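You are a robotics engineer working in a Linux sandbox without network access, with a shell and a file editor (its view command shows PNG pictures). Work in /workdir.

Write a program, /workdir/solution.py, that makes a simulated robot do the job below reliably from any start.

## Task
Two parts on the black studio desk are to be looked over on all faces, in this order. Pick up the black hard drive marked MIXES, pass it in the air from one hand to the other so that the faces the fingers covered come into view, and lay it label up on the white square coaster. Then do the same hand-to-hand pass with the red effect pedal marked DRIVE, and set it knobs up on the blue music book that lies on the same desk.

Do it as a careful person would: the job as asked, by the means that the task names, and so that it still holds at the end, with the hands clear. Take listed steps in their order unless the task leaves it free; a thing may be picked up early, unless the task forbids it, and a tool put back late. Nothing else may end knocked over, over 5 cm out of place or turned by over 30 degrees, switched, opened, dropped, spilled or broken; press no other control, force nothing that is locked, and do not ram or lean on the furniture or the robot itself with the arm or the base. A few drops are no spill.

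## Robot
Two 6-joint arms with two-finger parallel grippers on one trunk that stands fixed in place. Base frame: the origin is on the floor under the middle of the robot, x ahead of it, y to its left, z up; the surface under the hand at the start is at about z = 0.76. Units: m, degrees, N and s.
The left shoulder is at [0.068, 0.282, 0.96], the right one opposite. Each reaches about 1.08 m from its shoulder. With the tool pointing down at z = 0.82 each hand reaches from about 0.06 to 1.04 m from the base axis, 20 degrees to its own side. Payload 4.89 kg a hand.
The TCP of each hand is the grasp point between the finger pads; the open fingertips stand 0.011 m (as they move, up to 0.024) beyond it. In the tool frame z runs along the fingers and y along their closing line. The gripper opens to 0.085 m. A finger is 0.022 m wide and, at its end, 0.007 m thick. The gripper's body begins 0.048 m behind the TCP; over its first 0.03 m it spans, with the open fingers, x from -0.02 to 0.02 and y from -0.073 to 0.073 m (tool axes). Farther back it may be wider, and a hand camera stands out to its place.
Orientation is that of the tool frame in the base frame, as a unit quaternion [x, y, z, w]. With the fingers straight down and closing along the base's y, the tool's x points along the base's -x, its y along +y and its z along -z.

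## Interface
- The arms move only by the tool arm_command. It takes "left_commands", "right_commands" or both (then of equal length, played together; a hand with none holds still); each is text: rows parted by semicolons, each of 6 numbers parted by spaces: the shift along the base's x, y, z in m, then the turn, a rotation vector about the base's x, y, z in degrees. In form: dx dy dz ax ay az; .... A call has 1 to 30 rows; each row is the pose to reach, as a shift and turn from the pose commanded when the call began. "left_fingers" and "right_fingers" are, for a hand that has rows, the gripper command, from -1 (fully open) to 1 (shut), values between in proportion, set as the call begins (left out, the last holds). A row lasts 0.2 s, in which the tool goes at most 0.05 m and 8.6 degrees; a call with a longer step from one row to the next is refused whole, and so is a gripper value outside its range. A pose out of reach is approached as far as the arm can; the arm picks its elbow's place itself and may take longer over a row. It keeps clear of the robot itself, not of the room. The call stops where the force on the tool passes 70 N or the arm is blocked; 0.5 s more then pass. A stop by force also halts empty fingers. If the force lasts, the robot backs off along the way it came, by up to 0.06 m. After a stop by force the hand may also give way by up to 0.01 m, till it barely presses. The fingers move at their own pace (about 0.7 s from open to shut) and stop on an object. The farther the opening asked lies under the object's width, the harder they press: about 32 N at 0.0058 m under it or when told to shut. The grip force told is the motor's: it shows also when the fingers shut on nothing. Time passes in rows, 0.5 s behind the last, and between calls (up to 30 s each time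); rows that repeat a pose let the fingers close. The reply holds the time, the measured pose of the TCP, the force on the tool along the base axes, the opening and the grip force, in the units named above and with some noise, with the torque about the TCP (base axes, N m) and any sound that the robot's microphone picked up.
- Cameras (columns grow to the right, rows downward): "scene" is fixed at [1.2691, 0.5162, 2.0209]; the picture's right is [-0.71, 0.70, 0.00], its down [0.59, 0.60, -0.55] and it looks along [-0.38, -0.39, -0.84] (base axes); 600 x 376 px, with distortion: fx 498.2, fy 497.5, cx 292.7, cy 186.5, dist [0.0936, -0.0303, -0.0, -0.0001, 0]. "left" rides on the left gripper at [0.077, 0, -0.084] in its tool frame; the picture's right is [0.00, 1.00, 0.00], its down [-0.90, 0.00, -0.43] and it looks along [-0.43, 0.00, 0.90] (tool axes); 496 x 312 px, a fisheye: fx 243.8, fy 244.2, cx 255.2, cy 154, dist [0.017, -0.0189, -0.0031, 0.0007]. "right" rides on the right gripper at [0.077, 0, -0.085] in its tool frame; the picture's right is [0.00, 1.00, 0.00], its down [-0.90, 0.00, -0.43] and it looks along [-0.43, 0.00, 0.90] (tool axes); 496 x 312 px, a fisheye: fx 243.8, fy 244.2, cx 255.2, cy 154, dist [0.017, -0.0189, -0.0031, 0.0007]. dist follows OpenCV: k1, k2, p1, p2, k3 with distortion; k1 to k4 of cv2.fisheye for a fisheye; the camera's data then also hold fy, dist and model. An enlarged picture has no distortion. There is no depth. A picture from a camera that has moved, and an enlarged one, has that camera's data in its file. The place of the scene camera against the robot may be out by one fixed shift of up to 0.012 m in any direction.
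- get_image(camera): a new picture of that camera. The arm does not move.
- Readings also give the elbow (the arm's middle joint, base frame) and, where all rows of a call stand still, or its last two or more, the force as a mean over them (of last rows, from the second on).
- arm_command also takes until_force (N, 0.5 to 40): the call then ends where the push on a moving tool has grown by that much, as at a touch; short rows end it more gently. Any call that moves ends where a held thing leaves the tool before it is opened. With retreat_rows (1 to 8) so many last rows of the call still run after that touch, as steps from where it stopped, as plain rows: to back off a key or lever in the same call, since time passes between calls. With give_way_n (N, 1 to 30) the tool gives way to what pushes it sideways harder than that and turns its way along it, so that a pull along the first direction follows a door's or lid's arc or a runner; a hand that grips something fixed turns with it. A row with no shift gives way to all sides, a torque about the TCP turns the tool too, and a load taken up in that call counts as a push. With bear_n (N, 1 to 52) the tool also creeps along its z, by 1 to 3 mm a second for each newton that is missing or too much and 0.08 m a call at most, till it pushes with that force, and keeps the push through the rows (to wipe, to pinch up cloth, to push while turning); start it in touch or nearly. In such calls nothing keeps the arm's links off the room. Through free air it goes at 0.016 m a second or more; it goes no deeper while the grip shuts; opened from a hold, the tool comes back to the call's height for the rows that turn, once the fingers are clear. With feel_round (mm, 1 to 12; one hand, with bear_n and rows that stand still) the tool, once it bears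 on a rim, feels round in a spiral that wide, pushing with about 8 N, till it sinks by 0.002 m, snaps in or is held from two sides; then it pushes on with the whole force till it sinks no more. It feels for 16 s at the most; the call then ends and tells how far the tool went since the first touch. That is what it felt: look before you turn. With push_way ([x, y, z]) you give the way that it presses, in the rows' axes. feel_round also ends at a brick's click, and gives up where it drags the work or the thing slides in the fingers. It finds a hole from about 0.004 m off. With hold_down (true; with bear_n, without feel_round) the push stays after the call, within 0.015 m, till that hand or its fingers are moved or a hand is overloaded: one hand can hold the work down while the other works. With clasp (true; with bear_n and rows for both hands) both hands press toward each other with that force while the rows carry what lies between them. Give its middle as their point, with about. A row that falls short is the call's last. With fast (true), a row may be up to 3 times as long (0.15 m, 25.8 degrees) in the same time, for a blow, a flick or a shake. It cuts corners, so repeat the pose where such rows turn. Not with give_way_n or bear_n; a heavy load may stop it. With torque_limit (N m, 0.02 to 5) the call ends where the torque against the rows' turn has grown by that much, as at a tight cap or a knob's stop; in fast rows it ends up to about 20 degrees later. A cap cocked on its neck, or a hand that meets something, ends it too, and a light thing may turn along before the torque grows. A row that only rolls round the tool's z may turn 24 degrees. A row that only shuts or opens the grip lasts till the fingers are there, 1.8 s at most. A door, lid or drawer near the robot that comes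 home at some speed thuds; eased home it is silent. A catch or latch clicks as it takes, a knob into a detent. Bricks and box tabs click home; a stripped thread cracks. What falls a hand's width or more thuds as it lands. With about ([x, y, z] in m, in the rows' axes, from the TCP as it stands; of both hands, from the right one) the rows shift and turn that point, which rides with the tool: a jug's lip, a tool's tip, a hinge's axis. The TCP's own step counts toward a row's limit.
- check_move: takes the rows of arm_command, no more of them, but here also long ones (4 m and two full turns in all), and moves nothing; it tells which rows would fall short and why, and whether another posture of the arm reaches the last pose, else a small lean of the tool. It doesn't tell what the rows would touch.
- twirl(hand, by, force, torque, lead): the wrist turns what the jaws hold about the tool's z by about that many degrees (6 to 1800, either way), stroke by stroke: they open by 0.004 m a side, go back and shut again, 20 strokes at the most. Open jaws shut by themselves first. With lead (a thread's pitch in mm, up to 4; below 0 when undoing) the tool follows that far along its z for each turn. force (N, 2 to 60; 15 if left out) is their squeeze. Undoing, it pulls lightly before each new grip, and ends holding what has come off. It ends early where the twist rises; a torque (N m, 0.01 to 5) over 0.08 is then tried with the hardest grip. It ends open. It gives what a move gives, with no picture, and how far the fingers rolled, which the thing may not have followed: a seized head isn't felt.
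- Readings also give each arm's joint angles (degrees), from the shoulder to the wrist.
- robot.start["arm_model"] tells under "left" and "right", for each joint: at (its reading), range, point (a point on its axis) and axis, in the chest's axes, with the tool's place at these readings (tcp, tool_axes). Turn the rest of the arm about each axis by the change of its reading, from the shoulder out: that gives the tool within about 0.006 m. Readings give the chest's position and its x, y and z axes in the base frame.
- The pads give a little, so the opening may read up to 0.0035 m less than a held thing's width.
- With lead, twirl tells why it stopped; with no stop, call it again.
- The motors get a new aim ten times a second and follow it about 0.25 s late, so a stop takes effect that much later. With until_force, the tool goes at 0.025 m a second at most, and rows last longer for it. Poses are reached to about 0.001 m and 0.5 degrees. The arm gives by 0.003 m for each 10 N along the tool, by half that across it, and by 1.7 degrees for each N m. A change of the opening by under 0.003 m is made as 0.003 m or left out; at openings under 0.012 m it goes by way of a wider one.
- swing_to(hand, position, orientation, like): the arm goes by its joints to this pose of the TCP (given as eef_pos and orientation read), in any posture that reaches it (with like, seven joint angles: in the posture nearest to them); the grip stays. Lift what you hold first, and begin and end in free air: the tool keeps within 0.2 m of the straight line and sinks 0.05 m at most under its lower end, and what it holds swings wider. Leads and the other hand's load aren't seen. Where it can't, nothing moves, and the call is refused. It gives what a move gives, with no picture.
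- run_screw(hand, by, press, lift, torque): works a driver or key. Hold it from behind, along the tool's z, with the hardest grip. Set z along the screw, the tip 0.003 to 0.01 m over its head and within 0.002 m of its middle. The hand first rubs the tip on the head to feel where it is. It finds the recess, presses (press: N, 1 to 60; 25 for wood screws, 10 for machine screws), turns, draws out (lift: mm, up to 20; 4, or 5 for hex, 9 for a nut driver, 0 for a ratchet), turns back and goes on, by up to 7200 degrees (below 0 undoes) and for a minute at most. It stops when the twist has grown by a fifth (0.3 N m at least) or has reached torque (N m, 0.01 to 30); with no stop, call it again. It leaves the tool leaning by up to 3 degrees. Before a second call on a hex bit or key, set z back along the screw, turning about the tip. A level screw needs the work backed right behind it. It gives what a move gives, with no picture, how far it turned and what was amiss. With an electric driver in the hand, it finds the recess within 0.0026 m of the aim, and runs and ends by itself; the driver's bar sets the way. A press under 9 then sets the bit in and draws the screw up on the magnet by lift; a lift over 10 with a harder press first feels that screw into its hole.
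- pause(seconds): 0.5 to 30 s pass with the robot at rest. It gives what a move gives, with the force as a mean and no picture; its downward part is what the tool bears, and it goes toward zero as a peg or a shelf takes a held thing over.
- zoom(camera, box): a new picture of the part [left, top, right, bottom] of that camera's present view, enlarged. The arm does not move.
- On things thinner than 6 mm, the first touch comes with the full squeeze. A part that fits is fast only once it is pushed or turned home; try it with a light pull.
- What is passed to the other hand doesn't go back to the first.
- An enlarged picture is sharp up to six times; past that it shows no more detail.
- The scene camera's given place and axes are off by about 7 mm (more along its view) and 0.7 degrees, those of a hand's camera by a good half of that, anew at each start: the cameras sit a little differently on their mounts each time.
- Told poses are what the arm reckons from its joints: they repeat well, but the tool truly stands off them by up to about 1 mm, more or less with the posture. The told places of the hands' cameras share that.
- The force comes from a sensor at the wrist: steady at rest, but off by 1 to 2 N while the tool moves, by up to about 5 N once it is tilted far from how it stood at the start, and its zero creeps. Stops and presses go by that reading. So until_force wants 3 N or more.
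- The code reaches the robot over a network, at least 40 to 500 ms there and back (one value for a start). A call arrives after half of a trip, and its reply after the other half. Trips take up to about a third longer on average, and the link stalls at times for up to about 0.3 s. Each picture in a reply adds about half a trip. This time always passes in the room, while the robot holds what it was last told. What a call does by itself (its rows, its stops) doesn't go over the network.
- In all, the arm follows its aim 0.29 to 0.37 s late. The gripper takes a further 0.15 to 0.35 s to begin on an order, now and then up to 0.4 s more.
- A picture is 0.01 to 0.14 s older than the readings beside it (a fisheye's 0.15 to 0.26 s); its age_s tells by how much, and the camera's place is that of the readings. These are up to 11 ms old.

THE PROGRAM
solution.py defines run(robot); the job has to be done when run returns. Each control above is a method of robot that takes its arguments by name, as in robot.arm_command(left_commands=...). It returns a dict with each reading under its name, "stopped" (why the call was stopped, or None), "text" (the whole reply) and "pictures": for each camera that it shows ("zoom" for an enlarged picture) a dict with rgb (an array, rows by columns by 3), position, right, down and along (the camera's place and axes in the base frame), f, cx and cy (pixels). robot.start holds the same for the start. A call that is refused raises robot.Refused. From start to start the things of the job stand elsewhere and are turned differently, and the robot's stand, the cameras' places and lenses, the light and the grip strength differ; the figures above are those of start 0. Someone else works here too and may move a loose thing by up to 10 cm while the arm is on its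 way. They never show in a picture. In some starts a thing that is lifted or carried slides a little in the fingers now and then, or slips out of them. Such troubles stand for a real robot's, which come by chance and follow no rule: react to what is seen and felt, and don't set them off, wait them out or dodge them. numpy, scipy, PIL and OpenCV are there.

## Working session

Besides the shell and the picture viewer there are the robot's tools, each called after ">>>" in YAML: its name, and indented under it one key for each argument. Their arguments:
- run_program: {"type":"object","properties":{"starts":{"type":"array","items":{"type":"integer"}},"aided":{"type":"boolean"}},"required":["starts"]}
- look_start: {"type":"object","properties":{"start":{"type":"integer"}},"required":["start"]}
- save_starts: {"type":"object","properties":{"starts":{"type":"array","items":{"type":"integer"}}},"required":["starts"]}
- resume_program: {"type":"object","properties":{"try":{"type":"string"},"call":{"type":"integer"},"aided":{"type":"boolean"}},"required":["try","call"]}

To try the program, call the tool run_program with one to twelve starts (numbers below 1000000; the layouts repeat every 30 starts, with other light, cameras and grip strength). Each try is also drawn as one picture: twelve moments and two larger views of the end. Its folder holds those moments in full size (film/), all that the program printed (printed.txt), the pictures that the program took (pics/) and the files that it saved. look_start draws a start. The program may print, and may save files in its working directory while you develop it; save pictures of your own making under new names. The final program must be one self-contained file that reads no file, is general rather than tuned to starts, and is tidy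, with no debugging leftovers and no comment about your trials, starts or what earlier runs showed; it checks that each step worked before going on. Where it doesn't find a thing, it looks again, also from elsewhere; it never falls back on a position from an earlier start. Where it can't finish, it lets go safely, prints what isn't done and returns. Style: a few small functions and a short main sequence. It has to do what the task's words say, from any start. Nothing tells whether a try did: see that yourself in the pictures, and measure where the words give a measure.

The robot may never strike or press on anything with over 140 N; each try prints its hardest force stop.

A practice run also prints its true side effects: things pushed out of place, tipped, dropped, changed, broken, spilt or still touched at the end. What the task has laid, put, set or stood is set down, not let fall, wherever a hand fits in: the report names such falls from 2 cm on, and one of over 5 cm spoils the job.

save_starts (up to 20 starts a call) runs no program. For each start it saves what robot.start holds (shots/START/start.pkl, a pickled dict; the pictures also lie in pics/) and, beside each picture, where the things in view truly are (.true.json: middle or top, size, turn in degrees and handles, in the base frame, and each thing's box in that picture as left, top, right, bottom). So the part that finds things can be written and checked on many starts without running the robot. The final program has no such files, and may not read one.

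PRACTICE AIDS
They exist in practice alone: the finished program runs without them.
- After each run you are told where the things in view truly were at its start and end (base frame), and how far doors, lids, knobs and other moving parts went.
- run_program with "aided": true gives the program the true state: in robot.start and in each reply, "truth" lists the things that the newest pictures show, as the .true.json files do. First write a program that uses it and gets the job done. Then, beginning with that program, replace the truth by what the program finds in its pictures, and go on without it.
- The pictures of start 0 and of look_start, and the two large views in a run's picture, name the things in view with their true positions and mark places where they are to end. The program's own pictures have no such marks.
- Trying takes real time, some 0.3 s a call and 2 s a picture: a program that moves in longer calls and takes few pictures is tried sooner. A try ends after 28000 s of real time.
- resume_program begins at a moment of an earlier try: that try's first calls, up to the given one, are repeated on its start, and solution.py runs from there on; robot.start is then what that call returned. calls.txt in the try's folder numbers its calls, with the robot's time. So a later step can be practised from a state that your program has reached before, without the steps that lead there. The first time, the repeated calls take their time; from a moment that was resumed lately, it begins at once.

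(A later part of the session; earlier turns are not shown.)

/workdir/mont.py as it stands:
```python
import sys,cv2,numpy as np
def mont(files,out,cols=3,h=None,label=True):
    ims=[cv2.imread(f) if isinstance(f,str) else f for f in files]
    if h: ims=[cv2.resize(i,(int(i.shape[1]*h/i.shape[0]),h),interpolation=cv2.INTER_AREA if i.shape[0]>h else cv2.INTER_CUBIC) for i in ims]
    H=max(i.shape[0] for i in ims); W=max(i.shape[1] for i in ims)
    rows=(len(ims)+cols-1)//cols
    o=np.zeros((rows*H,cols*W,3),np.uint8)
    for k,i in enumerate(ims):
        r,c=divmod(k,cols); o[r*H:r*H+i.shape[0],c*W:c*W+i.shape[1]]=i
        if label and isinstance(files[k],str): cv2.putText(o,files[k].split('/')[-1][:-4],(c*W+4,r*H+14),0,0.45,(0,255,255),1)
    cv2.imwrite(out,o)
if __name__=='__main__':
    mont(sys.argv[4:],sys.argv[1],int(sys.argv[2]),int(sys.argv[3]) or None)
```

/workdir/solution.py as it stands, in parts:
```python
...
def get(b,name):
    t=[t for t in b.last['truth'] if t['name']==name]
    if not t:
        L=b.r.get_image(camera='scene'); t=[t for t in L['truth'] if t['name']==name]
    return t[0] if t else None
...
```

>>> run_program:
  starts: [0,1,3,5,6,9,10,11]
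  aided: true

```text
start 0: the program ran to its end; ended at 98 s after 52 calls; force stops 0; side effects: none; picture: runs/006_start0/film.png
truly, at the start (base frame, m): hard drive middle [0.749, 0.174, 0.767], turned -47.0 degrees; blank coaster middle [0.744, 0.379, 0.762], turned 127.0 degrees; effect pedal middle [0.73, -0.034, 0.785], turned 150.0 degrees; music book middle [0.782, -0.408, 0.764], turned 134.0 degrees; computer mouse middle [0.99, -0.092, 0.779], turned -70.0 degrees; mixer delete button middle [0.857, 0.529, 0.802], slid to -0.0 (shut 0.0, open 0.003); mixer export button middle [0.837, 0.557, 0.802], slid to -0.0 (shut 0.0, open 0.003)
truly, at the end (base frame, m): hard drive middle [0.75, 0.24, 0.767], turned -51.0 degrees; blank coaster middle [0.744, 0.379, 0.762], turned 127.0 degrees; effect pedal middle [0.758, -0.104, 0.785], turned 150.0 degrees; music book middle [0.782, -0.408, 0.764], turned 134.0 degrees; computer mouse middle [0.99, -0.092, 0.779], turned -70.0 degrees; keyboard enter button middle [0.941, 0.092, 0.781], slid to -0.0 (shut 0.0, open 0.003); power conditioner main switch middle [1.116, 0.015, 0.911], turned to 36.0 degrees (shut 0.0, open 36.0); computer keyboard middle [1.005, 0.225, 0.772], turned -98.0 degrees; keyboard space button middle [0.966, 0.271, 0.781], slid to -0.0 (shut 0.0, open 0.003); note box middle [1.18, -0.19, 0.915], turned -90.0 degrees; mixer piano fader middle [0.761, 0.653, 0.808], slid to 0.0 (shut 0.0, open 0.05); mixer mic fader middle [0.74, 0.684, 0.808], slid to 0.0 (shut 0.0, open 0.05)
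truly, parts that move: mixer delete button slides from 0 (shut) to 3 (open) mm: -0 at the start, -0 to -0 on the way, -0 at the end; mixer export button slides from 0 (shut) to 3 (open) mm: -0 at the start, -0 to -0 on the way, -0 at the end; keyboard enter button slides from 0 (shut) to 3 (open) mm: -0 at the start, -0 to -0 on the way, -0 at the end; keyboard space button slides from 0 (shut) to 3 (open) mm: -0 at the start, -0 to -0 on the way, -0 at the end; power conditioner main switch turns from 0 (shut) to 36 (open) degrees: 36 at the start, 36 to 36 on the way, 36 at the end; mixer main fader slides from 0 (shut) to 50 (open) mm: 25 at the start, 25 to 25 on the way, 25 at the end; mixer piano fader slides from 0 (shut) to 50 (open) mm: 0 at the start, 0 to 0 on the way, 0 at the end; mixer mic fader slides from 0 (shut) to 50 (open) mm: 0 at the start, 0 to 0 on the way, 0 at the end
PICK hard drive left off 0 t 11.1 g 31.7
  t 12.0 rel [ 0. -1.  9.] [0.749, 0.174, 0.787] -47.0 1 w 0.0779 31.9 None []
  t 17.6 rel [ 0. -0. 14.] [0.731, 0.226, 0.834] -47.0 25 w 0.0779 31.5 None []
  t 25.1 rel [-0. -5. 84.] [0.75, 0.242, 0.767] -50.0 0 w 0.0615 1.5 stopped in row 5 (left hand): the held thing left the tool; the commanded pose is now the measured one []
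  LOST [0.7276 0.2215 0.8456]
   rests {'name': 'hard drive', 'centre': [0.75, 0.242, 0.767], 'size': [0.11, 0.078, 0.015], 'yaw': -50.0, 'tilt': 0, 'foot_top_z': [0.76, 0.775]}
   off by [-0.0005 -0.0007 -0.0278] [0.6 0.2 0.1]
MOVED at descent 40.0 [0.73, -0.034, 0.785] [0.758, -0.105, 0.785] 150.0 150.0
PICK hard drive left off 1 t 54.5 g 31.7
  t 55.4 rel [17. -1. 37.] [0.75, 0.24, 0.767] -51.0 0 w 0.0783 0.6 None []
   off by [-0.0037 -0.0004  0.0149] [-0.   0.2  0. ]
  t 56.0 rel [15. -1. 42.] [0.75, 0.24, 0.767] -51.0 0 w 0.0584 2.0 stopped in row 1 (left hand): the held thing left the tool; the commanded pose is now the measured one []
  LOST [0.7672 0.2209 0.8034]
   rests {'name': 'hard drive', 'centre': [0.75, 0.24, 0.767], 'size': [0.11, 0.078, 0.015], 'yaw': -51.0, 'tilt': 0, 'foot_top_z': [0.76, 0.775]}
PICK effect pedal right off 1 t 72.8 g 31.5
  t 73.6 rel [27. -0. 10.] [0.758, -0.105, 0.805] 150.0 0 w 0.0659 31.8 None []
  t 80.7 rel [27. -0. 13.] [0.729, -0.206, 0.852] 150.0 4 w 0.0659 31.8 None []
  t 89.6 rel [26.  1. 15.] [0.731, -0.156, 0.881] 150.0 26 w 0.0659 31.7 None []
   off by [ 0.0018 -0.0003 -0.0098] [0.1 0.1 0.2]

start 1: the program ran to its end; ended at 137 s after 74 calls; force stops 0; side effects: none; picture: runs/006_start1/film.png
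truly, at the start (base frame, m): hard drive middle [0.687, 0.201, 0.767], turned -158.0 degrees; blank coaster middle [0.716, 0.337, 0.762], turned -49.0 degrees; effect pedal middle [0.656, -0.045, 0.785], turned -66.0 degrees; music book middle [0.709, -0.36, 0.764], turned -131.0 degrees; keyboard space button middle [0.866, 0.271, 0.781], slid to -0.0 (shut 0.0, open 0.003); keyboard enter button middle [0.841, 0.092, 0.781], slid to -0.0 (shut 0.0, open 0.003); computer keyboard middle [0.905, 0.225, 0.772], turned -98.0 degrees; mixer delete button middle [0.757, 0.529, 0.802], slid to -0.0 (shut 0.0, open 0.003); mixer export button middle [0.737, 0.557, 0.802], slid to -0.0 (shut 0.0, open 0.003); mixer play button middle [0.792, 0.553, 0.802], slid to -0.0 (shut 0.0, open 0.003); mixer click button middle [0.717, 0.586, 0.802], slid to -0.0 (shut 0.0, open 0.003); mixer stop button middle [0.772, 0.582, 0.802], slid to -0.0 (shut 0.0, open 0.003); mixer record button middle [0.752, 0.611, 0.802], slid to -0.0 (shut 0.0, open 0.003); mixer monitor knob middle [0.85, 0.594, 0.813], turned to 0.0 degrees (shut 0.0, open 270.0); mixer main fader middle [0.704, 0.637, 0.808], slid to 0.025 (shut 0.0, open 0.05); computer mouse middle [0.89, -0.15, 0.779], turned -70.0 degrees
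truly, at the end (base frame, m): hard drive middle [0.688, 0.201, 0.767], turned -158.0 degrees; blank coaster middle [0.716, 0.337, 0.762], turned -49.0 degrees; effect pedal middle [0.709, -0.069, 0.785], turned -45.0 degrees; music book middle [0.709, -0.36, 0.764], turned -131.0 degrees; keyboard enter button middle [0.841, 0.092, 0.781], slid to -0.0 (shut 0.0, open 0.003); computer mouse middle [0.89, -0.15, 0.779], turned -70.0 degrees; computer keyboard middle [0.905, 0.225, 0.772], turned -98.0 degrees; keyboard space button middle [0.866, 0.271, 0.781], slid to -0.0 (shut 0.0, open 0.003); note box middle [1.08, -0.19, 0.915], turned -90.0 degrees; mixer click button middle [0.717, 0.586, 0.802], slid to -0.0 (shut 0.0, open 0.003); mixer piano fader middle [0.661, 0.653, 0.808], slid to 0.0 (shut 0.0, open 0.05); mixer export button middle [0.737, 0.557, 0.802], slid to -0.0 (shut 0.0, open 0.003); mixer delete button middle [0.757, 0.529, 0.802], slid to -0.0 (shut 0.0, open 0.003); mixer mic fader middle [0.64, 0.685, 0.808], slid to 0.0 (shut 0.0, open 0.05); mixer main fader middle [0.704, 0.637, 0.808], slid to 0.025 (shut 0.0, open 0.05); pencil middle [1.133, -0.139, 0.969], turned -29.0 degrees
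truly, parts that move: keyboard space button slides from 0 (shut) to 3 (open) mm: -0 at the start, -0 to -0 on the way, -0 at the end; keyboard enter button slides from 0 (shut) to 3 (open) mm: -0 at the start, -0 to -0 on the way, -0 at the end; mixer delete button slides from 0 (shut) to 3 (open) mm: -0 at the start, -0 to -0 on the way, -0 at the end; mixer export button slides from 0 (shut) to 3 (open) mm: -0 at the start, -0 to -0 on the way, -0 at the end; mixer play button slides from 0 (shut) to 3 (open) mm: -0 at the start, -0 to -0 on the way, -0 at the end; mixer click button slides from 0 (shut) to 3 (open) mm: -0 at the start, -0 to -0 on the way, -0 at the end; mixer stop button slides from 0 (shut) to 3 (open) mm: -0 at the start, -0 to -0 on the way, -0 at the end; mixer record button slides from 0 (shut) to 3 (open) mm: -0 at the start, -0 to -0 on the way, -0 at the end
PICK hard drive left off 0 t 10.8 g 37.0
  t 11.9 rel [ 1.  0. 10.] [0.687, 0.201, 0.786] -158.0 0 w 0.0781 36.3 None []
  t 18.8 rel [-0.  0. 12.] [0.731, 0.25, 0.835] -158.0 25 w 0.0781 36.6 None []
  t 20.4 rel [ 1.  0. 17.] [0.729, 0.301, 0.83] -158.0 0 w 0.0781 36.7 None []
   off by [ 0.0005 -0.0007 -0.008 ] [ 0.  -0.2 -0. ]
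PICK effect pedal right off 0 t 54.1 g 36.1
  t 56.1 rel [-1.  0.  0.] [0.657, -0.044, 0.805] -66.0 1 w 0.0659 37.2 None []
  t 61.2 rel [-1. -0. 70.] [0.731, -0.044, 0.785] -51.0 0 w 0.0525 1.2 stopped in row 3 (right hand): the held thing left the tool; the commanded pose is now the measured one []
  LOST [ 0.7306 -0.0448  0.8554]
   rests {'name': 'effect pedal', 'centre': [0.731, -0.044, 0.785], 'size': [0.066, 0.115, 0.05], 'yaw': -51.0, 'tilt': 0, 'foot_top_z': [0.76, 0.81]}
PICK hard drive right off 1 t 75.6 g 36.2
  t 76.7 rel [-22.   0.  19.] [0.686, 0.201, 0.786] -158.0 0 w 0.0781 36.5 None []
PICK effect pedal right off 1 t 115.5 g 36.7
  t 116.5 rel [28.  0. 11.] [0.73, -0.045, 0.803] -51.0 0 w 0.0659 36.8 None []
  t 132.3 rel [ 7.  3. 86.] [0.709, -0.069, 0.785] -45.0 0 w 0.0422 1.6 stopped in row 5 (right hand): the held thing left the tool; the commanded pose is now the measured one []
  LOST [ 0.7553 -0.0794  0.8573]
   rests {'name': 'effect pedal', 'centre': [0.709, -0.069, 0.785], 'size': [0.066, 0.115, 0.05], 'yaw': -45.0, 'tilt': 0, 'foot_top_z': [0.76, 0.81]}

start 3: the program ran to its end; ended at 110 s after 61 calls; force stops 0; side effects: stompbox was dropped, not set down; effect pedal was let fall 6 cm into its place; picture: runs/006_start3/film.png
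truly, at the start (base frame, m): hard drive middle [0.604, 0.151, 0.767], turned -69.0 degrees; blank coaster middle [0.732, 0.305, 0.762], turned 57.0 degrees; effect pedal middle [0.776, -0.061, 0.785], turned 2.0 degrees; music book middle [0.727, -0.374, 0.764], turned -60.0 degrees; computer mouse middle [0.89, -0.133, 0.779], turned -70.0 degrees; keyboard enter button middle [0.841, 0.092, 0.781], slid to -0.0 (shut 0.0, open 0.003); keyboard space button middle [0.866, 0.271, 0.781], slid to -0.0 (shut 0.0, open 0.003); note box middle [1.08, -0.19, 0.915], turned -90.0 degrees; computer keyboard middle [0.905, 0.225, 0.772], turned -98.0 degrees; desk clock middle [1.1, -0.285, 0.917], turned -100.0 degrees; mixer delete button middle [0.757, 0.529, 0.802], slid to -0.0 (shut 0.0, open 0.003); power conditioner main switch middle [1.016, 0.015, 0.911], turned to 36.0 degrees (shut 0.0, open 36.0); mixer export button middle [0.737, 0.557, 0.802], slid to -0.0 (shut 0.0, open 0.003)
truly, at the end (base frame, m): hard drive middle [0.607, 0.151, 0.767], turned -69.0 degrees; blank coaster middle [0.732, 0.305, 0.762], turned 57.0 degrees; effect pedal middle [0.727, 0.091, 0.785], turned 4.0 degrees; music book middle [0.727, -0.374, 0.764], turned -60.0 degrees; keyboard enter button middle [0.841, 0.092, 0.781], slid to -0.0 (shut 0.0, open 0.003); computer mouse middle [0.89, -0.133, 0.779], turned -70.0 degrees; power conditioner main switch middle [1.016, 0.015, 0.911], turned to 36.0 degrees (shut 0.0, open 36.0); computer keyboard middle [0.905, 0.225, 0.772], turned -98.0 degrees; keyboard space button middle [0.866, 0.271, 0.781], slid to -0.0 (shut 0.0, open 0.003); note box middle [1.08, -0.19, 0.915], turned -90.0 degrees; pencil middle [1.133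, -0.139, 0.969], turned -29.0 degrees
truly, parts that move: keyboard enter button slides from 0 (shut) to 3 (open) mm: -0 at the start, -0 to -0 on the way, -0 at the end; keyboard space button slides from 0 (shut) to 3 (open) mm: -0 at the start, -0 to -0 on the way, -0 at the end; mixer delete button slides from 0 (shut) to 3 (open) mm: -0 at the start, -0 to -0 on the way, -0 at the end; power conditioner main switch turns from 0 (shut) to 36 (open) degrees: 36 at the start, 36 to 36 on the way, 36 at the end; mixer export button slides from 0 (shut) to 3 (open) mm: -0 at the start, -0 to -0 on the way, -0 at the end; mixer play button slides from 0 (shut) to 3 (open) mm: -0 at the start, -0 to -0 on the way, -0 at the end; mixer stop button slides from 0 (shut) to 3 (open) mm: -0 at the start, -0 to -0 on the way, -0 at the end; mixer click button slides from 0 (shut) to 3 (open) mm: -0 at the start, -0 to -0 on the way, -0 at the end
PICK hard drive left off 1 t 12.0 g 19.7
  t 13.1 rel [23.  1. 18.] [0.604, 0.151, 0.788] -69.0 0 w 0.078 19.4 None []
  t 28.6 rel [23.  1. 20.] [0.731, 0.201, 0.836] -70.0 25 w 0.078 19.7 None []
   off by [ 0.0008  0.     -0.0019] [-0.   0.4 -0.1]
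MOVED at hover 45.6 [0.776, -0.061, 0.785] [0.72, 0.008, 0.785] 2.0 3.0
PICK hard drive left off 0 t 55.7 g 19.9
  t 56.8 rel [1. 1. 9.] [0.606, 0.152, 0.788] -69.0 0 w 0.078 20.0 None []
  t 58.9 rel [-0.  1. 11.] [0.607, 0.152, 0.835] -69.0 0 w 0.078 19.3 None []
  t 67.2 rel [ 0.  0. 15.] [0.728, 0.201, 0.862] -69.0 25 w 0.078 19.8 None []
   off by [-0.0002  0.0002 -0.0072] [-0.1  0.1 -0. ]
PICK effect pedal left off 0 t 95.8 g 19.7
  t 96.8 rel [-0.  0.  1.] [0.72, 0.008, 0.804] 3.0 1 w 0.066 20.2 None []
  t 105.0 rel [-17.  -5.  70.] [0.727, 0.091, 0.785] 4.0 0 w 0.0391 1.8 stopped in row 4 (left hand): the held thing left the tool; the commanded pose is now the measured one []
  LOST [0.7308 0.1083 0.8548]
   rests {'name': 'effect pedal', 'centre': [0.727, 0.091, 0.785], 'size': [0.066, 0.115, 0.05], 'yaw': 4.0, 'tilt': 0, 'foot_top_z': [0.76, 0.81]}

start 5: the program ran to its end; ended at 175 s after 92 calls; force stops 0; side effects: none; picture: runs/006_start5/film.png
truly, at the start (base frame, m): hard drive middle [0.75, -0.007, 0.767], turned -2.0 degrees; blank coaster middle [0.74, 0.31, 0.762], turned 134.0 degrees; effect pedal middle [0.7, -0.158, 0.785], turned -46.0 degrees; music book middle [0.809, -0.489, 0.764], turned 155.0 degrees; keyboard space button middle [0.916, 0.221, 0.781], slid to -0.0 (shut 0.0, open 0.003); keyboard enter button middle [0.891, 0.042, 0.781], slid to -0.0 (shut 0.0, open 0.003); computer keyboard middle [0.955, 0.175, 0.772], turned -98.0 degrees; mixer delete button middle [0.807, 0.479, 0.802], slid to -0.0 (shut 0.0, open 0.003); mixer export button middle [0.787, 0.507, 0.802], slid to -0.0 (shut 0.0, open 0.003); computer mouse middle [0.874, -0.24, 0.779], turned -70.0 degrees; mixer play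 button middle [0.842, 0.503, 0.802], slid to -0.0 (shut 0.0, open 0.003); mixer click button middle [0.767, 0.536, 0.802], slid to -0.0 (shut 0.0, open 0.003); mixer stop button middle [0.822, 0.532, 0.802], slid to -0.0 (shut 0.0, open 0.003); power conditioner main switch middle [1.066, -0.035, 0.911], turned to 36.0 degrees (shut 0.0, open 36.0)
truly, at the end (base frame, m): hard drive middle [0.75, -0.007, 0.767], turned -2.0 degrees; blank coaster middle [0.74, 0.31, 0.762], turned 134.0 degrees; effect pedal middle [0.7, -0.158, 0.785], turned -46.0 degrees; music book middle [0.809, -0.489, 0.764], turned 155.0 degrees; computer mouse middle [0.874, -0.24, 0.779], turned -70.0 degrees; keyboard enter button middle [0.891, 0.042, 0.781], slid to -0.0 (shut 0.0, open 0.003); power conditioner main switch middle [1.066, -0.035, 0.911], turned to 36.0 degrees (shut 0.0, open 36.0); mixer piano fader middle [0.711, 0.603, 0.808], slid to 0.0 (shut 0.0, open 0.05); mixer mic fader middle [0.69, 0.634, 0.808], slid to 0.0 (shut 0.0, open 0.05); mixer click button middle [0.767, 0.536, 0.802], slid to -0.0 (shut 0.0, open 0.003); mixer main fader middle [0.754, 0.587, 0.808], slid to 0.025 (shut 0.0, open 0.05); mixer export button middle [0.787, 0.507, 0.802], slid to -0.0 (shut 0.0, open 0.003); computer keyboard middle [0.955, 0.175, 0.772], turned -98.0 degrees; mixer delete button middle [0.807, 0.479, 0.802], slid to -0.0 (shut 0.0, open 0.003); note box middle [1.13, -0.24, 0.915], turned -90.0 degrees; keyboard space button middle [0.916, 0.221, 0.781], slid to -0.0 (shut 0.0, open 0.003)
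truly, parts that move: keyboard space button slides from 0 (shut) to 3 (open) mm: -0 at the start, -0 to -0 on the way, -0 at the end; keyboard enter button slides from 0 (shut) to 3 (open) mm: -0 at the start, -0 to -0 on the way, -0 at the end; mixer delete button slides from 0 (shut) to 3 (open) mm: -0 at the start, -0 to -0 on the way, -0 at the end; mixer export button slides from 0 (shut) to 3 (open) mm: -0 at the start, -0 to -0 on the way, -0 at the end; mixer play button slides from 0 (shut) to 3 (open) mm: -0 at the start, -0 to -0 on the way, -0 at the end; mixer click button slides from 0 (shut) to 3 (open) mm: -0 at the start, -0 to -0 on the way, -0 at the end; mixer stop button slides from 0 (shut) to 3 (open) mm: -0 at the start, -0 to -0 on the way, -0 at the end; power conditioner main switch turns from 0 (shut) to 36 (open) degrees: 36 at the start, 36 to 36 on the way, 36 at the end
PICK hard drive left off 0 t 10.8 g 27.8
  t 11.9 rel [ 1. -0. 10.] [0.749, -0.007, 0.785] -1.0 0 w 0.078 27.4 None []
PICK effect pedal right off 0 t 55.0 g 27.8
  t 56.2 rel [1. 0. 1.] [0.699, -0.159, 0.804] -46.0 1 w 0.066 27.8 None []
PICK hard drive left off 1 t 99.3 g 27.6
  t 100.5 rel [-24.   0.  19.] [0.75, -0.007, 0.787] -2.0 0 w 0.078 28.3 None []
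PICK effect pedal right off 1 t 143.9 g 27.9
  t 145.1 rel [26. -0. 11.] [0.701, -0.158, 0.804] -46.0 0 w 0.066 27.8 None []

start 6: the program ran to its end; ended at 95 s after 49 calls; force stops 0; side effects: effect pedal was let fall 3 cm into its place; picture: runs/006_start6/film.png
truly, at the start (base frame, m): hard drive middle [0.746, 0.122, 0.767], turned -106.0 degrees; blank coaster middle [0.638, 0.375, 0.762], turned 73.0 degrees; effect pedal middle [0.637, -0.085, 0.785], turned 52.0 degrees; music book middle [0.669, -0.365, 0.764], turned 114.0 degrees; mixer delete button middle [0.757, 0.529, 0.802], slid to -0.0 (shut 0.0, open 0.003); computer mouse middle [0.89, -0.151, 0.779], turned -70.0 degrees; mixer export button middle [0.737, 0.557, 0.802], slid to -0.0 (shut 0.0, open 0.003); mixer click button middle [0.717, 0.586, 0.802], slid to -0.0 (shut 0.0, open 0.003); keyboard space button middle [0.866, 0.271, 0.781], slid to -0.0 (shut 0.0, open 0.003); mixer play button middle [0.792, 0.553, 0.802], slid to -0.0 (shut 0.0, open 0.003); mixer stop button middle [0.772, 0.582, 0.802], slid to -0.0 (shut 0.0, open 0.003); mixer record button middle [0.752, 0.611, 0.802], slid to -0.0 (shut 0.0, open 0.003); mixer main fader middle [0.704, 0.637, 0.808], slid to 0.025 (shut 0.0, open 0.05); mixer piano fader middle [0.661, 0.653, 0.808], slid to 0.0 (shut 0.0, open 0.05); computer keyboard middle [0.905, 0.225, 0.772], turned -98.0 degrees; keyboard enter button middle [0.841, 0.092, 0.781], slid to -0.0 (shut 0.0, open 0.003)
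truly, at the end (base frame, m): hard drive middle [0.72, 0.122, 0.767], turned -90.0 degrees; blank coaster middle [0.638, 0.375, 0.762], turned 73.0 degrees; effect pedal middle [0.636, -0.086, 0.785], turned 50.0 degrees; music book middle [0.669, -0.365, 0.764], turned 114.0 degrees; computer mouse middle [0.89, -0.151, 0.779], turned -70.0 degrees; keyboard enter button middle [0.841, 0.092, 0.781], slid to -0.0 (shut 0.0, open 0.003); power conditioner main switch middle [1.016, 0.015, 0.911], turned to 36.0 degrees (shut 0.0, open 36.0); computer keyboard middle [0.905, 0.225, 0.772], turned -98.0 degrees; keyboard space button middle [0.866, 0.271, 0.781], slid to -0.0 (shut 0.0, open 0.003)
truly, parts that move: mixer delete button slides from 0 (shut) to 3 (open) mm: -0 at the start, -0 to -0 on the way, -0 at the end; mixer export button slides from 0 (shut) to 3 (open) mm: -0 at the start, -0 to -0 on the way, -0 at the end; mixer click button slides from 0 (shut) to 3 (open) mm: -0 at the start, -0 to -0 on the way, -0 at the end; keyboard space button slides from 0 (shut) to 3 (open) mm: -0 at the start, -0 to -0 on the way, -0 at the end; mixer play button slides from 0 (shut) to 3 (open) mm: -0 at the start, -0 to -0 on the way, -0 at the end; mixer stop button slides from 0 (shut) to 3 (open) mm: -0 at the start, -0 to -0 on the way, -0 at the end; mixer record button slides from 0 (shut) to 3 (open) mm: -0 at the start, -0 to -0 on the way, -0 at the end; mixer main fader slides from 0 (shut) to 50 (open) mm: 25 at the start, 25 to 25 on the way, 25 at the end
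PICK hard drive right off 1 t 10.8 g 20.6
  t 11.7 rel [-24.  -0.  18.] [0.746, 0.122, 0.787] -106.0 1 w 0.078 20.7 None []
   off by [-0.0163  0.0066  0.0049] [ 8.6 -0.1 -2.2]
  t 18.4 rel [-37.  -4.  96.] [0.754, 0.067, 0.767] -90.0 0 w 0.0292 0.0 stopped in row 3 (right hand): the held thing left the tool; the commanded pose is now the measured one []
  LOST [0.7208 0.0137 0.8482]
   rests {'name': 'hard drive', 'centre': [0.754, 0.067, 0.767], 'size': [0.11, 0.078, 0.015], 'yaw': -90.0, 'tilt': 0, 'foot_top_z': [0.76, 0.775]}
PICK effect pedal left off 1 t 36.3 g 20.9
  t 37.1 rel [27. -0. 10.] [0.637, -0.085, 0.805] 52.0 0 w 0.066 20.8 None []
   off by [ 0.0205 -0.0154  0.0054] [-0.2 -0.1  0. ]
   off by [ 0.0226 -0.014   0.006 ] [-3.8 -0.5 16.3]
   off by [-0.0025 -0.0127  0.0053] [-5.9 -0.4 -2.6]
   off by [ 0.0273  0.0257 -0.0129] [-17.6   0.   -4.5]
   off by [ 0.0181  0.0192 -0.0129] [-19.6  -3.3  12.9]
   off by [-0.0009 -0.0109 -0.0031] [-16.2   0.2  -5.6]
   off by [ 0.0267  0.0255 -0.0133] [-16.7  -0.2  -4.4]
  t 54.5 rel [27. -0. 13.] [0.636, -0.084, 0.853] 52.0 4 w 0.066 21.0 None []
   off by [ 0.001  -0.0002 -0.0037] [-0.1  0.2  0. ]
   off by [ 0.0004  0.0002 -0.009 ] [-0.2 -0.   0.3]
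MOVED at descent 73.6 [0.754, 0.067, 0.767] [0.72, 0.122, 0.767] -90.0 -90.0
PICK effect pedal left off 0 t 88.8 g 20.1
  t 89.7 rel [ 0. -0.  1.] [0.637, -0.086, 0.804] 52.0 0 w 0.066 20.5 None []
  t 90.5 rel [ 1. -1. 42.] [0.636, -0.086, 0.785] 50.0 0 w 0.0652 1.8 None []
   off by [ 0.0002 -0.0001  0.0216] [-0.1 -0.2 -0.3]
  t 91.1 rel [ 1. -1. 49.] [0.636, -0.086, 0.785] 50.0 0 w 0.0368 1.5 stopped in row 1 (left hand): the held thing left the tool; the commanded pose is now the measured one []
  LOST [ 0.6368 -0.086   0.834 ]
   rests {'name': 'effect pedal', 'centre': [0.636, -0.086, 0.785], 'size': [0.066, 0.115, 0.05], 'yaw': 50.0, 'tilt': 0, 'foot_top_z': [0.76, 0.81]}

start 9: the program ran to its end; ended at 153 s after 73 calls; force stops 0; side effects: none; picture: runs/006_start9/film.png
truly, at the start (base frame, m): hard drive middle [0.734, 0.015, 0.767], turned 131.0 degrees; blank coaster middle [0.667, 0.365, 0.762], turned -108.0 degrees; effect pedal middle [0.669, -0.14, 0.785], turned 109.0 degrees; music book middle [0.693, -0.358, 0.764], turned 75.0 degrees; keyboard enter button middle [0.841, 0.092, 0.781], slid to -0.0 (shut 0.0, open 0.003); keyboard space button middle [0.866, 0.271, 0.781], slid to -0.0 (shut 0.0, open 0.003); computer keyboard middle [0.905, 0.225, 0.772], turned -98.0 degrees; mixer delete button middle [0.757, 0.529, 0.802], slid to -0.0 (shut 0.0, open 0.003); mixer export button middle [0.737, 0.557, 0.802], slid to -0.0 (shut 0.0, open 0.003)
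truly, at the end (base frame, m): hard drive middle [0.804, -0.051, 0.767], turned 132.0 degrees; blank coaster middle [0.667, 0.365, 0.762], turned -108.0 degrees; effect pedal middle [0.669, -0.14, 0.785], turned 109.0 degrees; music book middle [0.693, -0.358, 0.764], turned 75.0 degrees; computer mouse middle [0.89, -0.291, 0.779], turned -70.0 degrees; keyboard enter button middle [0.841, 0.092, 0.781], slid to -0.0 (shut 0.0, open 0.003); power conditioner main switch middle [1.016, 0.015, 0.911], turned to 36.0 degrees (shut 0.0, open 36.0); mixer click button middle [0.717, 0.586, 0.802], slid to -0.0 (shut 0.0, open 0.003); mixer piano fader middle [0.661, 0.653, 0.808], slid to 0.0 (shut 0.0, open 0.05); mixer export button middle [0.737, 0.557, 0.802], slid to -0.0 (shut 0.0, open 0.003); mixer delete button middle [0.757, 0.529, 0.802], slid to -0.0 (shut 0.0, open 0.003); note box middle [1.08, -0.19, 0.915], turned -90.0 degrees; mixer mic fader middle [0.64, 0.685, 0.808], slid to 0.0 (shut 0.0, open 0.05); mixer main fader middle [0.704, 0.637, 0.808], slid to 0.025 (shut 0.0, open 0.05); mixer record button middle [0.752, 0.611, 0.802], slid to -0.0 (shut 0.0, open 0.003); mixer stop button middle [0.772, 0.582, 0.802], slid to -0.0 (shut 0.0, open 0.003)
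truly, parts that move: keyboard enter button slides from 0 (shut) to 3 (open) mm: -0 at the start, -0 to -0 on the way, -0 at the end; keyboard space button slides from 0 (shut) to 3 (open) mm: -0 at the start, -0 to -0 on the way, -0 at the end; mixer delete button slides from 0 (shut) to 3 (open) mm: -0 at the start, -0 to -0 on the way, -0 at the end; mixer export button slides from 0 (shut) to 3 (open) mm: -0 at the start, -0 to -0 on the way, -0 at the end; power conditioner main switch turns from 0 (shut) to 36 (open) degrees: 36 at the start, 36 to 36 on the way, 36 at the end; mixer play button slides from 0 (shut) to 3 (open) mm: -0 at the start, -0 to -0 on the way, -0 at the end; mixer click button slides from 0 (shut) to 3 (open) mm: -0 at the start, -0 to -0 on the way, -0 at the end; mixer piano fader slides from 0 (shut) to 50 (open) mm: 0 at the start, 0 to 0 on the way, 0 at the end
PICK hard drive left off 0 t 11.6 g 42.5
  t 12.8 rel [-1.  0. 10.] [0.735, 0.014, 0.787] 131.0 0 w 0.0779 43.0 None []
PICK effect pedal right off 0 t 59.7 g 42.6
  t 60.9 rel [0. 0. 1.] [0.668, -0.14, 0.805] 109.0 0 w 0.0661 42.5 None []
MOVED at descent 104.2 [0.735, 0.015, 0.767] [0.804, -0.051, 0.767] 131.0 132.0
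PICK effect pedal right off 1 t 119.7 g 42.2
  t 120.9 rel [26.  0. 11.] [0.669, -0.14, 0.805] 109.0 0 w 0.0661 42.0 None []

start 10: the program ran to its end; ended at 186 s after 92 calls; force stops 0; side effects: none; picture: runs/006_start10/film.png
truly, at the start (base frame, m): hard drive middle [0.681, 0.096, 0.767], turned 56.0 degrees; blank coaster middle [0.699, 0.283, 0.762], turned 107.0 degrees; effect pedal middle [0.745, -0.102, 0.785], turned 28.0 degrees; music book middle [0.728, -0.433, 0.764], turned -125.0 degrees; mixer delete button middle [0.807, 0.479, 0.802], slid to -0.0 (shut 0.0, open 0.003); mixer export button middle [0.787, 0.507, 0.802], slid to -0.0 (shut 0.0, open 0.003); mixer click button middle [0.767, 0.536, 0.802], slid to -0.0 (shut 0.0, open 0.003); keyboard space button middle [0.916, 0.221, 0.781], slid to -0.0 (shut 0.0, open 0.003); mixer play button middle [0.842, 0.503, 0.802], slid to -0.0 (shut 0.0, open 0.003); mixer stop button middle [0.822, 0.532, 0.802], slid to -0.0 (shut 0.0, open 0.003); mixer main fader middle [0.754, 0.587, 0.808], slid to 0.025 (shut 0.0, open 0.05); mixer piano fader middle [0.711, 0.603, 0.808], slid to 0.0 (shut 0.0, open 0.05); mixer record button middle [0.802, 0.561, 0.802], slid to -0.0 (shut 0.0, open 0.003); keyboard enter button middle [0.891, 0.042, 0.781], slid to -0.0 (shut 0.0, open 0.003); computer keyboard middle [0.955, 0.175, 0.772], turned -98.0 degrees; mixer mic fader middle [0.69, 0.634, 0.808], slid to 0.0 (shut 0.0, open 0.05)
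truly, at the end (base frame, m): hard drive middle [0.68, 0.096, 0.767], turned 56.0 degrees; blank coaster middle [0.699, 0.283, 0.762], turned 107.0 degrees; effect pedal middle [0.747, -0.102, 0.785], turned 28.0 degrees; music book middle [0.728, -0.433, 0.764], turned -125.0 degrees; keyboard enter button middle [0.891, 0.042, 0.781], slid to -0.0 (shut 0.0, open 0.003); computer mouse middle [0.94, -0.2, 0.779], turned -70.0 degrees; power conditioner main switch middle [1.066, -0.035, 0.911], turned to 36.0 degrees (shut 0.0, open 36.0); computer keyboard middle [0.955, 0.175, 0.772], turned -98.0 degrees; keyboard space button middle [0.916, 0.221, 0.781], slid to -0.0 (shut 0.0, open 0.003)
truly, parts that move: mixer delete button slides from 0 (shut) to 3 (open) mm: -0 at the start, -0 to -0 on the way, -0 at the end; mixer export button slides from 0 (shut) to 3 (open) mm: -0 at the start, -0 to -0 on the way, -0 at the end; mixer click button slides from 0 (shut) to 3 (open) mm: -0 at the start, -0 to -0 on the way, -0 at the end; keyboard space button slides from 0 (shut) to 3 (open) mm: -0 at the start, -0 to -0 on the way, -0 at the end; mixer play button slides from 0 (shut) to 3 (open) mm: -0 at the start, -0 to -0 on the way, -0 at the end; mixer stop button slides from 0 (shut) to 3 (open) mm: -0 at the start, -0 to -0 on the way, -0 at the end; mixer main fader slides from 0 (shut) to 50 (open) mm: 25 at the start, 25 to 25 on the way, 25 at the end; mixer piano fader slides from 0 (shut) to 50 (open) mm: 0 at the start, 0 to 0 on the way, 0 at the end
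PICK hard drive right off 0 t 14.4 g 19.6
  t 15.5 rel [1. 0. 9.] [0.68, 0.095, 0.786] 56.0 1 w 0.078 19.7 None []
PICK effect pedal left off 0 t 62.8 g 19.7
  t 63.9 rel [-0.  0.  1.] [0.746, -0.102, 0.804] 28.0 1 w 0.0661 19.9 None []
PICK hard drive right off 1 t 108.7 g 19.3
  t 109.9 rel [-25.   0.  18.] [0.68, 0.097, 0.787] 56.0 1 w 0.078 19.7 None []
PICK effect pedal left off 1 t 155.4 g 19.7
  t 156.5 rel [-27.   0.  10.] [0.747, -0.102, 0.805] 28.0 1 w 0.0661 19.7 None []

start 11: the program ran to its end; ended at 159 s after 92 calls; force stops 0; side effects: none; picture: runs/006_start11/film.png
truly, at the start (base frame, m): hard drive middle [0.727, 0.203, 0.767], turned -54.0 degrees; blank coaster middle [0.646, 0.37, 0.762], turned -148.0 degrees; effect pedal middle [0.723, 0.011, 0.785], turned 51.0 degrees; music book middle [0.716, -0.4, 0.764], turned -116.0 degrees; computer mouse middle [0.89, -0.053, 0.779], turned -70.0 degrees; note box middle [1.08, -0.19, 0.915], turned -90.0 degrees; keyboard space button middle [0.866, 0.271, 0.781], slid to -0.0 (shut 0.0, open 0.003)
truly, at the end (base frame, m): hard drive middle [0.729, 0.204, 0.767], turned -53.0 degrees; blank coaster middle [0.646, 0.37, 0.762], turned -148.0 degrees; effect pedal middle [0.725, 0.012, 0.785], turned 51.0 degrees; music book middle [0.716, -0.4, 0.764], turned -116.0 degrees; keyboard enter button middle [0.841, 0.092, 0.781], slid to -0.0 (shut 0.0, open 0.003); computer mouse middle [0.89, -0.053, 0.779], turned -70.0 degrees; power conditioner main switch middle [1.016, 0.015, 0.911], turned to 36.0 degrees (shut 0.0, open 36.0); computer keyboard middle [0.905, 0.225, 0.772], turned -98.0 degrees; keyboard space button middle [0.866, 0.271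, 0.781], slid to -0.0 (shut 0.0, open 0.003); note box middle [1.08, -0.19, 0.915], turned -90.0 degrees; pencil middle [1.133, -0.139, 0.969], turned -29.0 degrees
truly, parts that move: keyboard space button slides from 0 (shut) to 3 (open) mm: -0 at the start, -0 to -0 on the way, -0 at the end; keyboard enter button slides from 0 (shut) to 3 (open) mm: -0 at the start, -0 to -0 on the way, -0 at the end; power conditioner main switch turns from 0 (shut) to 36 (open) degrees: 36 at the start, 36 to 36 on the way, 36 at the end; mixer delete button slides from 0 (shut) to 3 (open) mm: -0 at the start, -0 to -0 on the way, -0 at the end; mixer play button slides from 0 (shut) to 3 (open) mm: -0 at the start, -0 to -0 on the way, -0 at the end; mixer export button slides from 0 (shut) to 3 (open) mm: -0 at the start, -0 to -0 on the way, -0 at the end; mixer stop button slides from 0 (shut) to 3 (open) mm: -0 at the start, -0 to -0 on the way, -0 at the end; mixer click button slides from 0 (shut) to 3 (open) mm: -0 at the start, -0 to -0 on the way, -0 at the end
PICK hard drive left off 1 t 11.5 g 43.3
  t 12.5 rel [23. -0. 18.] [0.727, 0.203, 0.787] -54.0 0 w 0.0779 43.3 None []
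PICK effect pedal left off 1 t 50.1 g 43.4
  t 51.3 rel [-27.   1.  10.] [0.724, 0.012, 0.804] 51.0 0 w 0.0661 43.4 None []
PICK hard drive left off 0 t 88.7 g 42.8
  t 89.8 rel [1. 1. 9.] [0.728, 0.204, 0.787] -53.0 0 w 0.0779 43.3 None []
PICK effect pedal left off 0 t 129.4 g 43.8
  t 130.5 rel [1. 1. 0.] [0.724, 0.012, 0.805] 50.0 0 w 0.0661 43.7 None []
```

```bash
cd /workdir; for d in $(ls -d runs/* | tail -8); do echo == $d; cut -c1-220 $d/printed.txt | grep -v "off by"; done
```

```text
== runs/006_start0
PICK hard drive left off 0 t 11.1 g 31.7
  t 12.0 rel [ 0. -1.  9.] [0.749, 0.174, 0.787] -47.0 1 w 0.0779 31.9 None []
  t 17.6 rel [ 0. -0. 14.] [0.731, 0.226, 0.834] -47.0 25 w 0.0779 31.5 None []
  t 25.1 rel [-0. -5. 84.] [0.75, 0.242, 0.767] -50.0 0 w 0.0615 1.5 stopped in row 5 (left hand): the held thing left the tool; the commanded pose is now the measured one []
  LOST [0.7276 0.2215 0.8456]
   rests {'name': 'hard drive', 'centre': [0.75, 0.242, 0.767], 'size': [0.11, 0.078, 0.015], 'yaw': -50.0, 'tilt': 0, 'foot_top_z': [0.76, 0.775]}
MOVED at descent 40.0 [0.73, -0.034, 0.785] [0.758, -0.105, 0.785] 150.0 150.0
PICK hard drive left off 1 t 54.5 g 31.7
  t 55.4 rel [17. -1. 37.] [0.75, 0.24, 0.767] -51.0 0 w 0.0783 0.6 None []
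  t 56.0 rel [15. -1. 42.] [0.75, 0.24, 0.767] -51.0 0 w 0.0584 2.0 stopped in row 1 (left hand): the held thing left the tool; the commanded pose is now the measured one []
  LOST [0.7672 0.2209 0.8034]
   rests {'name': 'hard drive', 'centre': [0.75, 0.24, 0.767], 'size': [0.11, 0.078, 0.015], 'yaw': -51.0, 'tilt': 0, 'foot_top_z': [0.76, 0.775]}
PICK effect pedal right off 1 t 72.8 g 31.5
  t 73.6 rel [27. -0. 10.] [0.758, -0.105, 0.805] 150.0 0 w 0.0659 31.8 None []
  t 80.7 rel [27. -0. 13.] [0.729, -0.206, 0.852] 150.0 4 w 0.0659 31.8 None []
  t 89.6 rel [26.  1. 15.] [0.731, -0.156, 0.881] 150.0 26 w 0.0659 31.7 None []
== runs/006_start1
PICK hard drive left off 0 t 10.8 g 37.0
  t 11.9 rel [ 1.  0. 10.] [0.687, 0.201, 0.786] -158.0 0 w 0.0781 36.3 None []
  t 18.8 rel [-0.  0. 12.] [0.731, 0.25, 0.835] -158.0 25 w 0.0781 36.6 None []
  t 20.4 rel [ 1.  0. 17.] [0.729, 0.301, 0.83] -158.0 0 w 0.0781 36.7 None []
PICK effect pedal right off 0 t 54.1 g 36.1
  t 56.1 rel [-1.  0.  0.] [0.657, -0.044, 0.805] -66.0 1 w 0.0659 37.2 None []
  t 61.2 rel [-1. -0. 70.] [0.731, -0.044, 0.785] -51.0 0 w 0.0525 1.2 stopped in row 3 (right hand): the held thing left the tool; the commanded pose is now the measured one []
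  LOST [ 0.7306 -0.0448  0.8554]
   rests {'name': 'effect pedal', 'centre': [0.731, -0.044, 0.785], 'size': [0.066, 0.115, 0.05], 'yaw': -51.0, 'tilt': 0, 'foot_top_z': [0.76, 0.81]}
PICK hard drive right off 1 t 75.6 g 36.2
  t 76.7 rel [-22.   0.  19.] [0.686, 0.201, 0.786] -158.0 0 w 0.0781 36.5 None []
PICK effect pedal right off 1 t 115.5 g 36.7
  t 116.5 rel [28.  0. 11.] [0.73, -0.045, 0.803] -51.0 0 w 0.0659 36.8 None []
  t 132.3 rel [ 7.  3. 86.] [0.709, -0.069, 0.785] -45.0 0 w 0.0422 1.6 stopped in row 5 (right hand): the held thing left the tool; the commanded pose is now the measured one []
  LOST [ 0.7553 -0.0794  0.8573]
   rests {'name': 'effect pedal', 'centre': [0.709, -0.069, 0.785], 'size': [0.066, 0.115, 0.05], 'yaw': -45.0, 'tilt': 0, 'foot_top_z': [0.76, 0.81]}
== runs/006_start10
PICK hard drive right off 0 t 14.4 g 19.6
  t 15.5 rel [1. 0. 9.] [0.68, 0.095, 0.786] 56.0 1 w 0.078 19.7 None []
PICK effect pedal left off 0 t 62.8 g 19.7
  t 63.9 rel [-0.  0.  1.] [0.746, -0.102, 0.804] 28.0 1 w 0.0661 19.9 None []
PICK hard drive right off 1 t 108.7 g 19.3
  t 109.9 rel [-25.   0.  18.] [0.68, 0.097, 0.787] 56.0 1 w 0.078 19.7 None []
PICK effect pedal left off 1 t 155.4 g 19.7
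  t 156.5 rel [-27.   0.  10.] [0.747, -0.102, 0.805] 28.0 1 w 0.0661 19.7 None []
== runs/006_start11
PICK hard drive left off 1 t 11.5 g 43.3
  t 12.5 rel [23. -0. 18.] [0.727, 0.203, 0.787] -54.0 0 w 0.0779 43.3 None []
PICK effect pedal left off 1 t 50.1 g 43.4
  t 51.3 rel [-27.   1.  10.] [0.724, 0.012, 0.804] 51.0 0 w 0.0661 43.4 None []
PICK hard drive left off 0 t 88.7 g 42.8
  t 89.8 rel [1. 1. 9.] [0.728, 0.204, 0.787] -53.0 0 w 0.0779 43.3 None []
PICK effect pedal left off 0 t 129.4 g 43.8
  t 130.5 rel [1. 1. 0.] [0.724, 0.012, 0.805] 50.0 0 w 0.0661 43.7 None []
== runs/006_start3
PICK hard drive left off 1 t 12.0 g 19.7
  t 13.1 rel [23.  1. 18.] [0.604, 0.151, 0.788] -69.0 0 w 0.078 19.4 None []
  t 28.6 rel [23.  1. 20.] [0.731, 0.201, 0.836] -70.0 25 w 0.078 19.7 None []
MOVED at hover 45.6 [0.776, -0.061, 0.785] [0.72, 0.008, 0.785] 2.0 3.0
PICK hard drive left off 0 t 55.7 g 19.9
  t 56.8 rel [1. 1. 9.] [0.606, 0.152, 0.788] -69.0 0 w 0.078 20.0 None []
  t 58.9 rel [-0.  1. 11.] [0.607, 0.152, 0.835] -69.0 0 w 0.078 19.3 None []
  t 67.2 rel [ 0.  0. 15.] [0.728, 0.201, 0.862] -69.0 25 w 0.078 19.8 None []
PICK effect pedal left off 0 t 95.8 g 19.7
  t 96.8 rel [-0.  0.  1.] [0.72, 0.008, 0.804] 3.0 1 w 0.066 20.2 None []
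  t 105.0 rel [-17.  -5.  70.] [0.727, 0.091, 0.785] 4.0 0 w 0.0391 1.8 stopped in row 4 (left hand): the held thing left the tool; the commanded pose is now the measured one []
  LOST [0.7308 0.1083 0.8548]
   rests {'name': 'effect pedal', 'centre': [0.727, 0.091, 0.785], 'size': [0.066, 0.115, 0.05], 'yaw': 4.0, 'tilt': 0, 'foot_top_z': [0.76, 0.81]}
== runs/006_start5
PICK hard drive left off 0 t 10.8 g 27.8
  t 11.9 rel [ 1. -0. 10.] [0.749, -0.007, 0.785] -1.0 0 w 0.078 27.4 None []
PICK effect pedal right off 0 t 55.0 g 27.8
  t 56.2 rel [1. 0. 1.] [0.699, -0.159, 0.804] -46.0 1 w 0.066 27.8 None []
PICK hard drive left off 1 t 99.3 g 27.6
  t 100.5 rel [-24.   0.  19.] [0.75, -0.007, 0.787] -2.0 0 w 0.078 28.3 None []
PICK effect pedal right off 1 t 143.9 g 27.9
  t 145.1 rel [26. -0. 11.] [0.701, -0.158, 0.804] -46.0 0 w 0.066 27.8 None []
== runs/006_start6
PICK hard drive right off 1 t 10.8 g 20.6
  t 11.7 rel [-24.  -0.  18.] [0.746, 0.122, 0.787] -106.0 1 w 0.078 20.7 None []
  t 18.4 rel [-37.  -4.  96.] [0.754, 0.067, 0.767] -90.0 0 w 0.0292 0.0 stopped in row 3 (right hand): the held thing left the tool; the commanded pose is now the measured one []
  LOST [0.7208 0.0137 0.8482]
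   rests {'name': 'hard drive', 'centre': [0.754, 0.067, 0.767], 'size': [0.11, 0.078, 0.015], 'yaw': -90.0, 'tilt': 0, 'foot_top_z': [0.76, 0.775]}
PICK effect pedal left off 1 t 36.3 g 20.9
  t 37.1 rel [27. -0. 10.] [0.637, -0.085, 0.805] 52.0 0 w 0.066 20.8 None []
  t 54.5 rel [27. -0. 13.] [0.636, -0.084, 0.853] 52.0 4 w 0.066 21.0 None []
MOVED at descent 73.6 [0.754, 0.067, 0.767] [0.72, 0.122, 0.767] -90.0 -90.0
PICK effect pedal left off 0 t 88.8 g 20.1
  t 89.7 rel [ 0. -0.  1.] [0.637, -0.086, 0.804] 52.0 0 w 0.066 20.5 None []
  t 90.5 rel [ 1. -1. 42.] [0.636, -0.086, 0.785] 50.0 0 w 0.0652 1.8 None []
  t 91.1 rel [ 1. -1. 49.] [0.636, -0.086, 0.785] 50.0 0 w 0.0368 1.5 stopped in row 1 (left hand): the held thing left the tool; the commanded pose is now the measured one []
  LOST [ 0.6368 -0.086   0.834 ]
   rests {'name': 'effect pedal', 'centre': [0.636, -0.086, 0.785], 'size': [0.066, 0.115, 0.05], 'yaw': 50.0, 'tilt': 0, 'foot_top_z': [0.76, 0.81]}
== runs/006_start9
PICK hard drive left off 0 t 11.6 g 42.5
  t 12.8 rel [-1.  0. 10.] [0.735, 0.014, 0.787] 131.0 0 w 0.0779 43.0 None []
PICK effect pedal right off 0 t 59.7 g 42.6
  t 60.9 rel [0. 0. 1.] [0.668, -0.14, 0.805] 109.0 0 w 0.0661 42.5 None []
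MOVED at descent 104.2 [0.735, 0.015, 0.767] [0.804, -0.051, 0.767] 131.0 132.0
PICK effect pedal right off 1 t 119.7 g 42.2
  t 120.9 rel [26.  0. 11.] [0.669, -0.14, 0.805] 109.0 0 w 0.0661 42.0 None []
```

```bash
cd /workdir; cat > rect.py <<'E'
import pickle,numpy as np,cv2,json
from mont import mont
def project(p,P):
    d=P-p['position']; x,y,z=d@p['right'],d@p['down'],np.maximum(d@p['along'],1e-6)
    x,y=x/z,y/z; r=np.hypot(x,y)+1e-12; k=p.get('dist',np.zeros(5))
    if p.get('model')=='fisheye':
        t=np.arctan(r); s=t*(1+k[0]*t**2+k[1]*t**4+k[2]*t**6+k[3]*t**8)/r
    else: s=1+k[0]*r**2+k[1]*r**4
    return p['cx']+p['f']*x*s,p['cy']+p.get('fy',p['f'])*y*s
def top(p,z=0.76,res=0.002):
    X,Y=np.meshgrid(np.arange(1.05,0.45,-res),np.arange(0.6,-0.75,-res),indexing='ij')
    u,v=project(p,np.stack([X,Y,X*0+z],-1))
    return cv2.remap(p['rgb'],u.astype('f4'),v.astype('f4'),cv2.INTER_LINEAR)
if __name__=='__main__':
    ims=[]
    for s in (1,4,8,12,16,19):
        d=pickle.load(open(f'shots/{s}/start.pkl','rb'))
        for c in ('left','right','scene'): ims.append(top(d['pictures'][c])[...,::-1])
    mont(ims,'my/m.png',3,260)
E
python3 rect.py
```

```text
(no output)
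```

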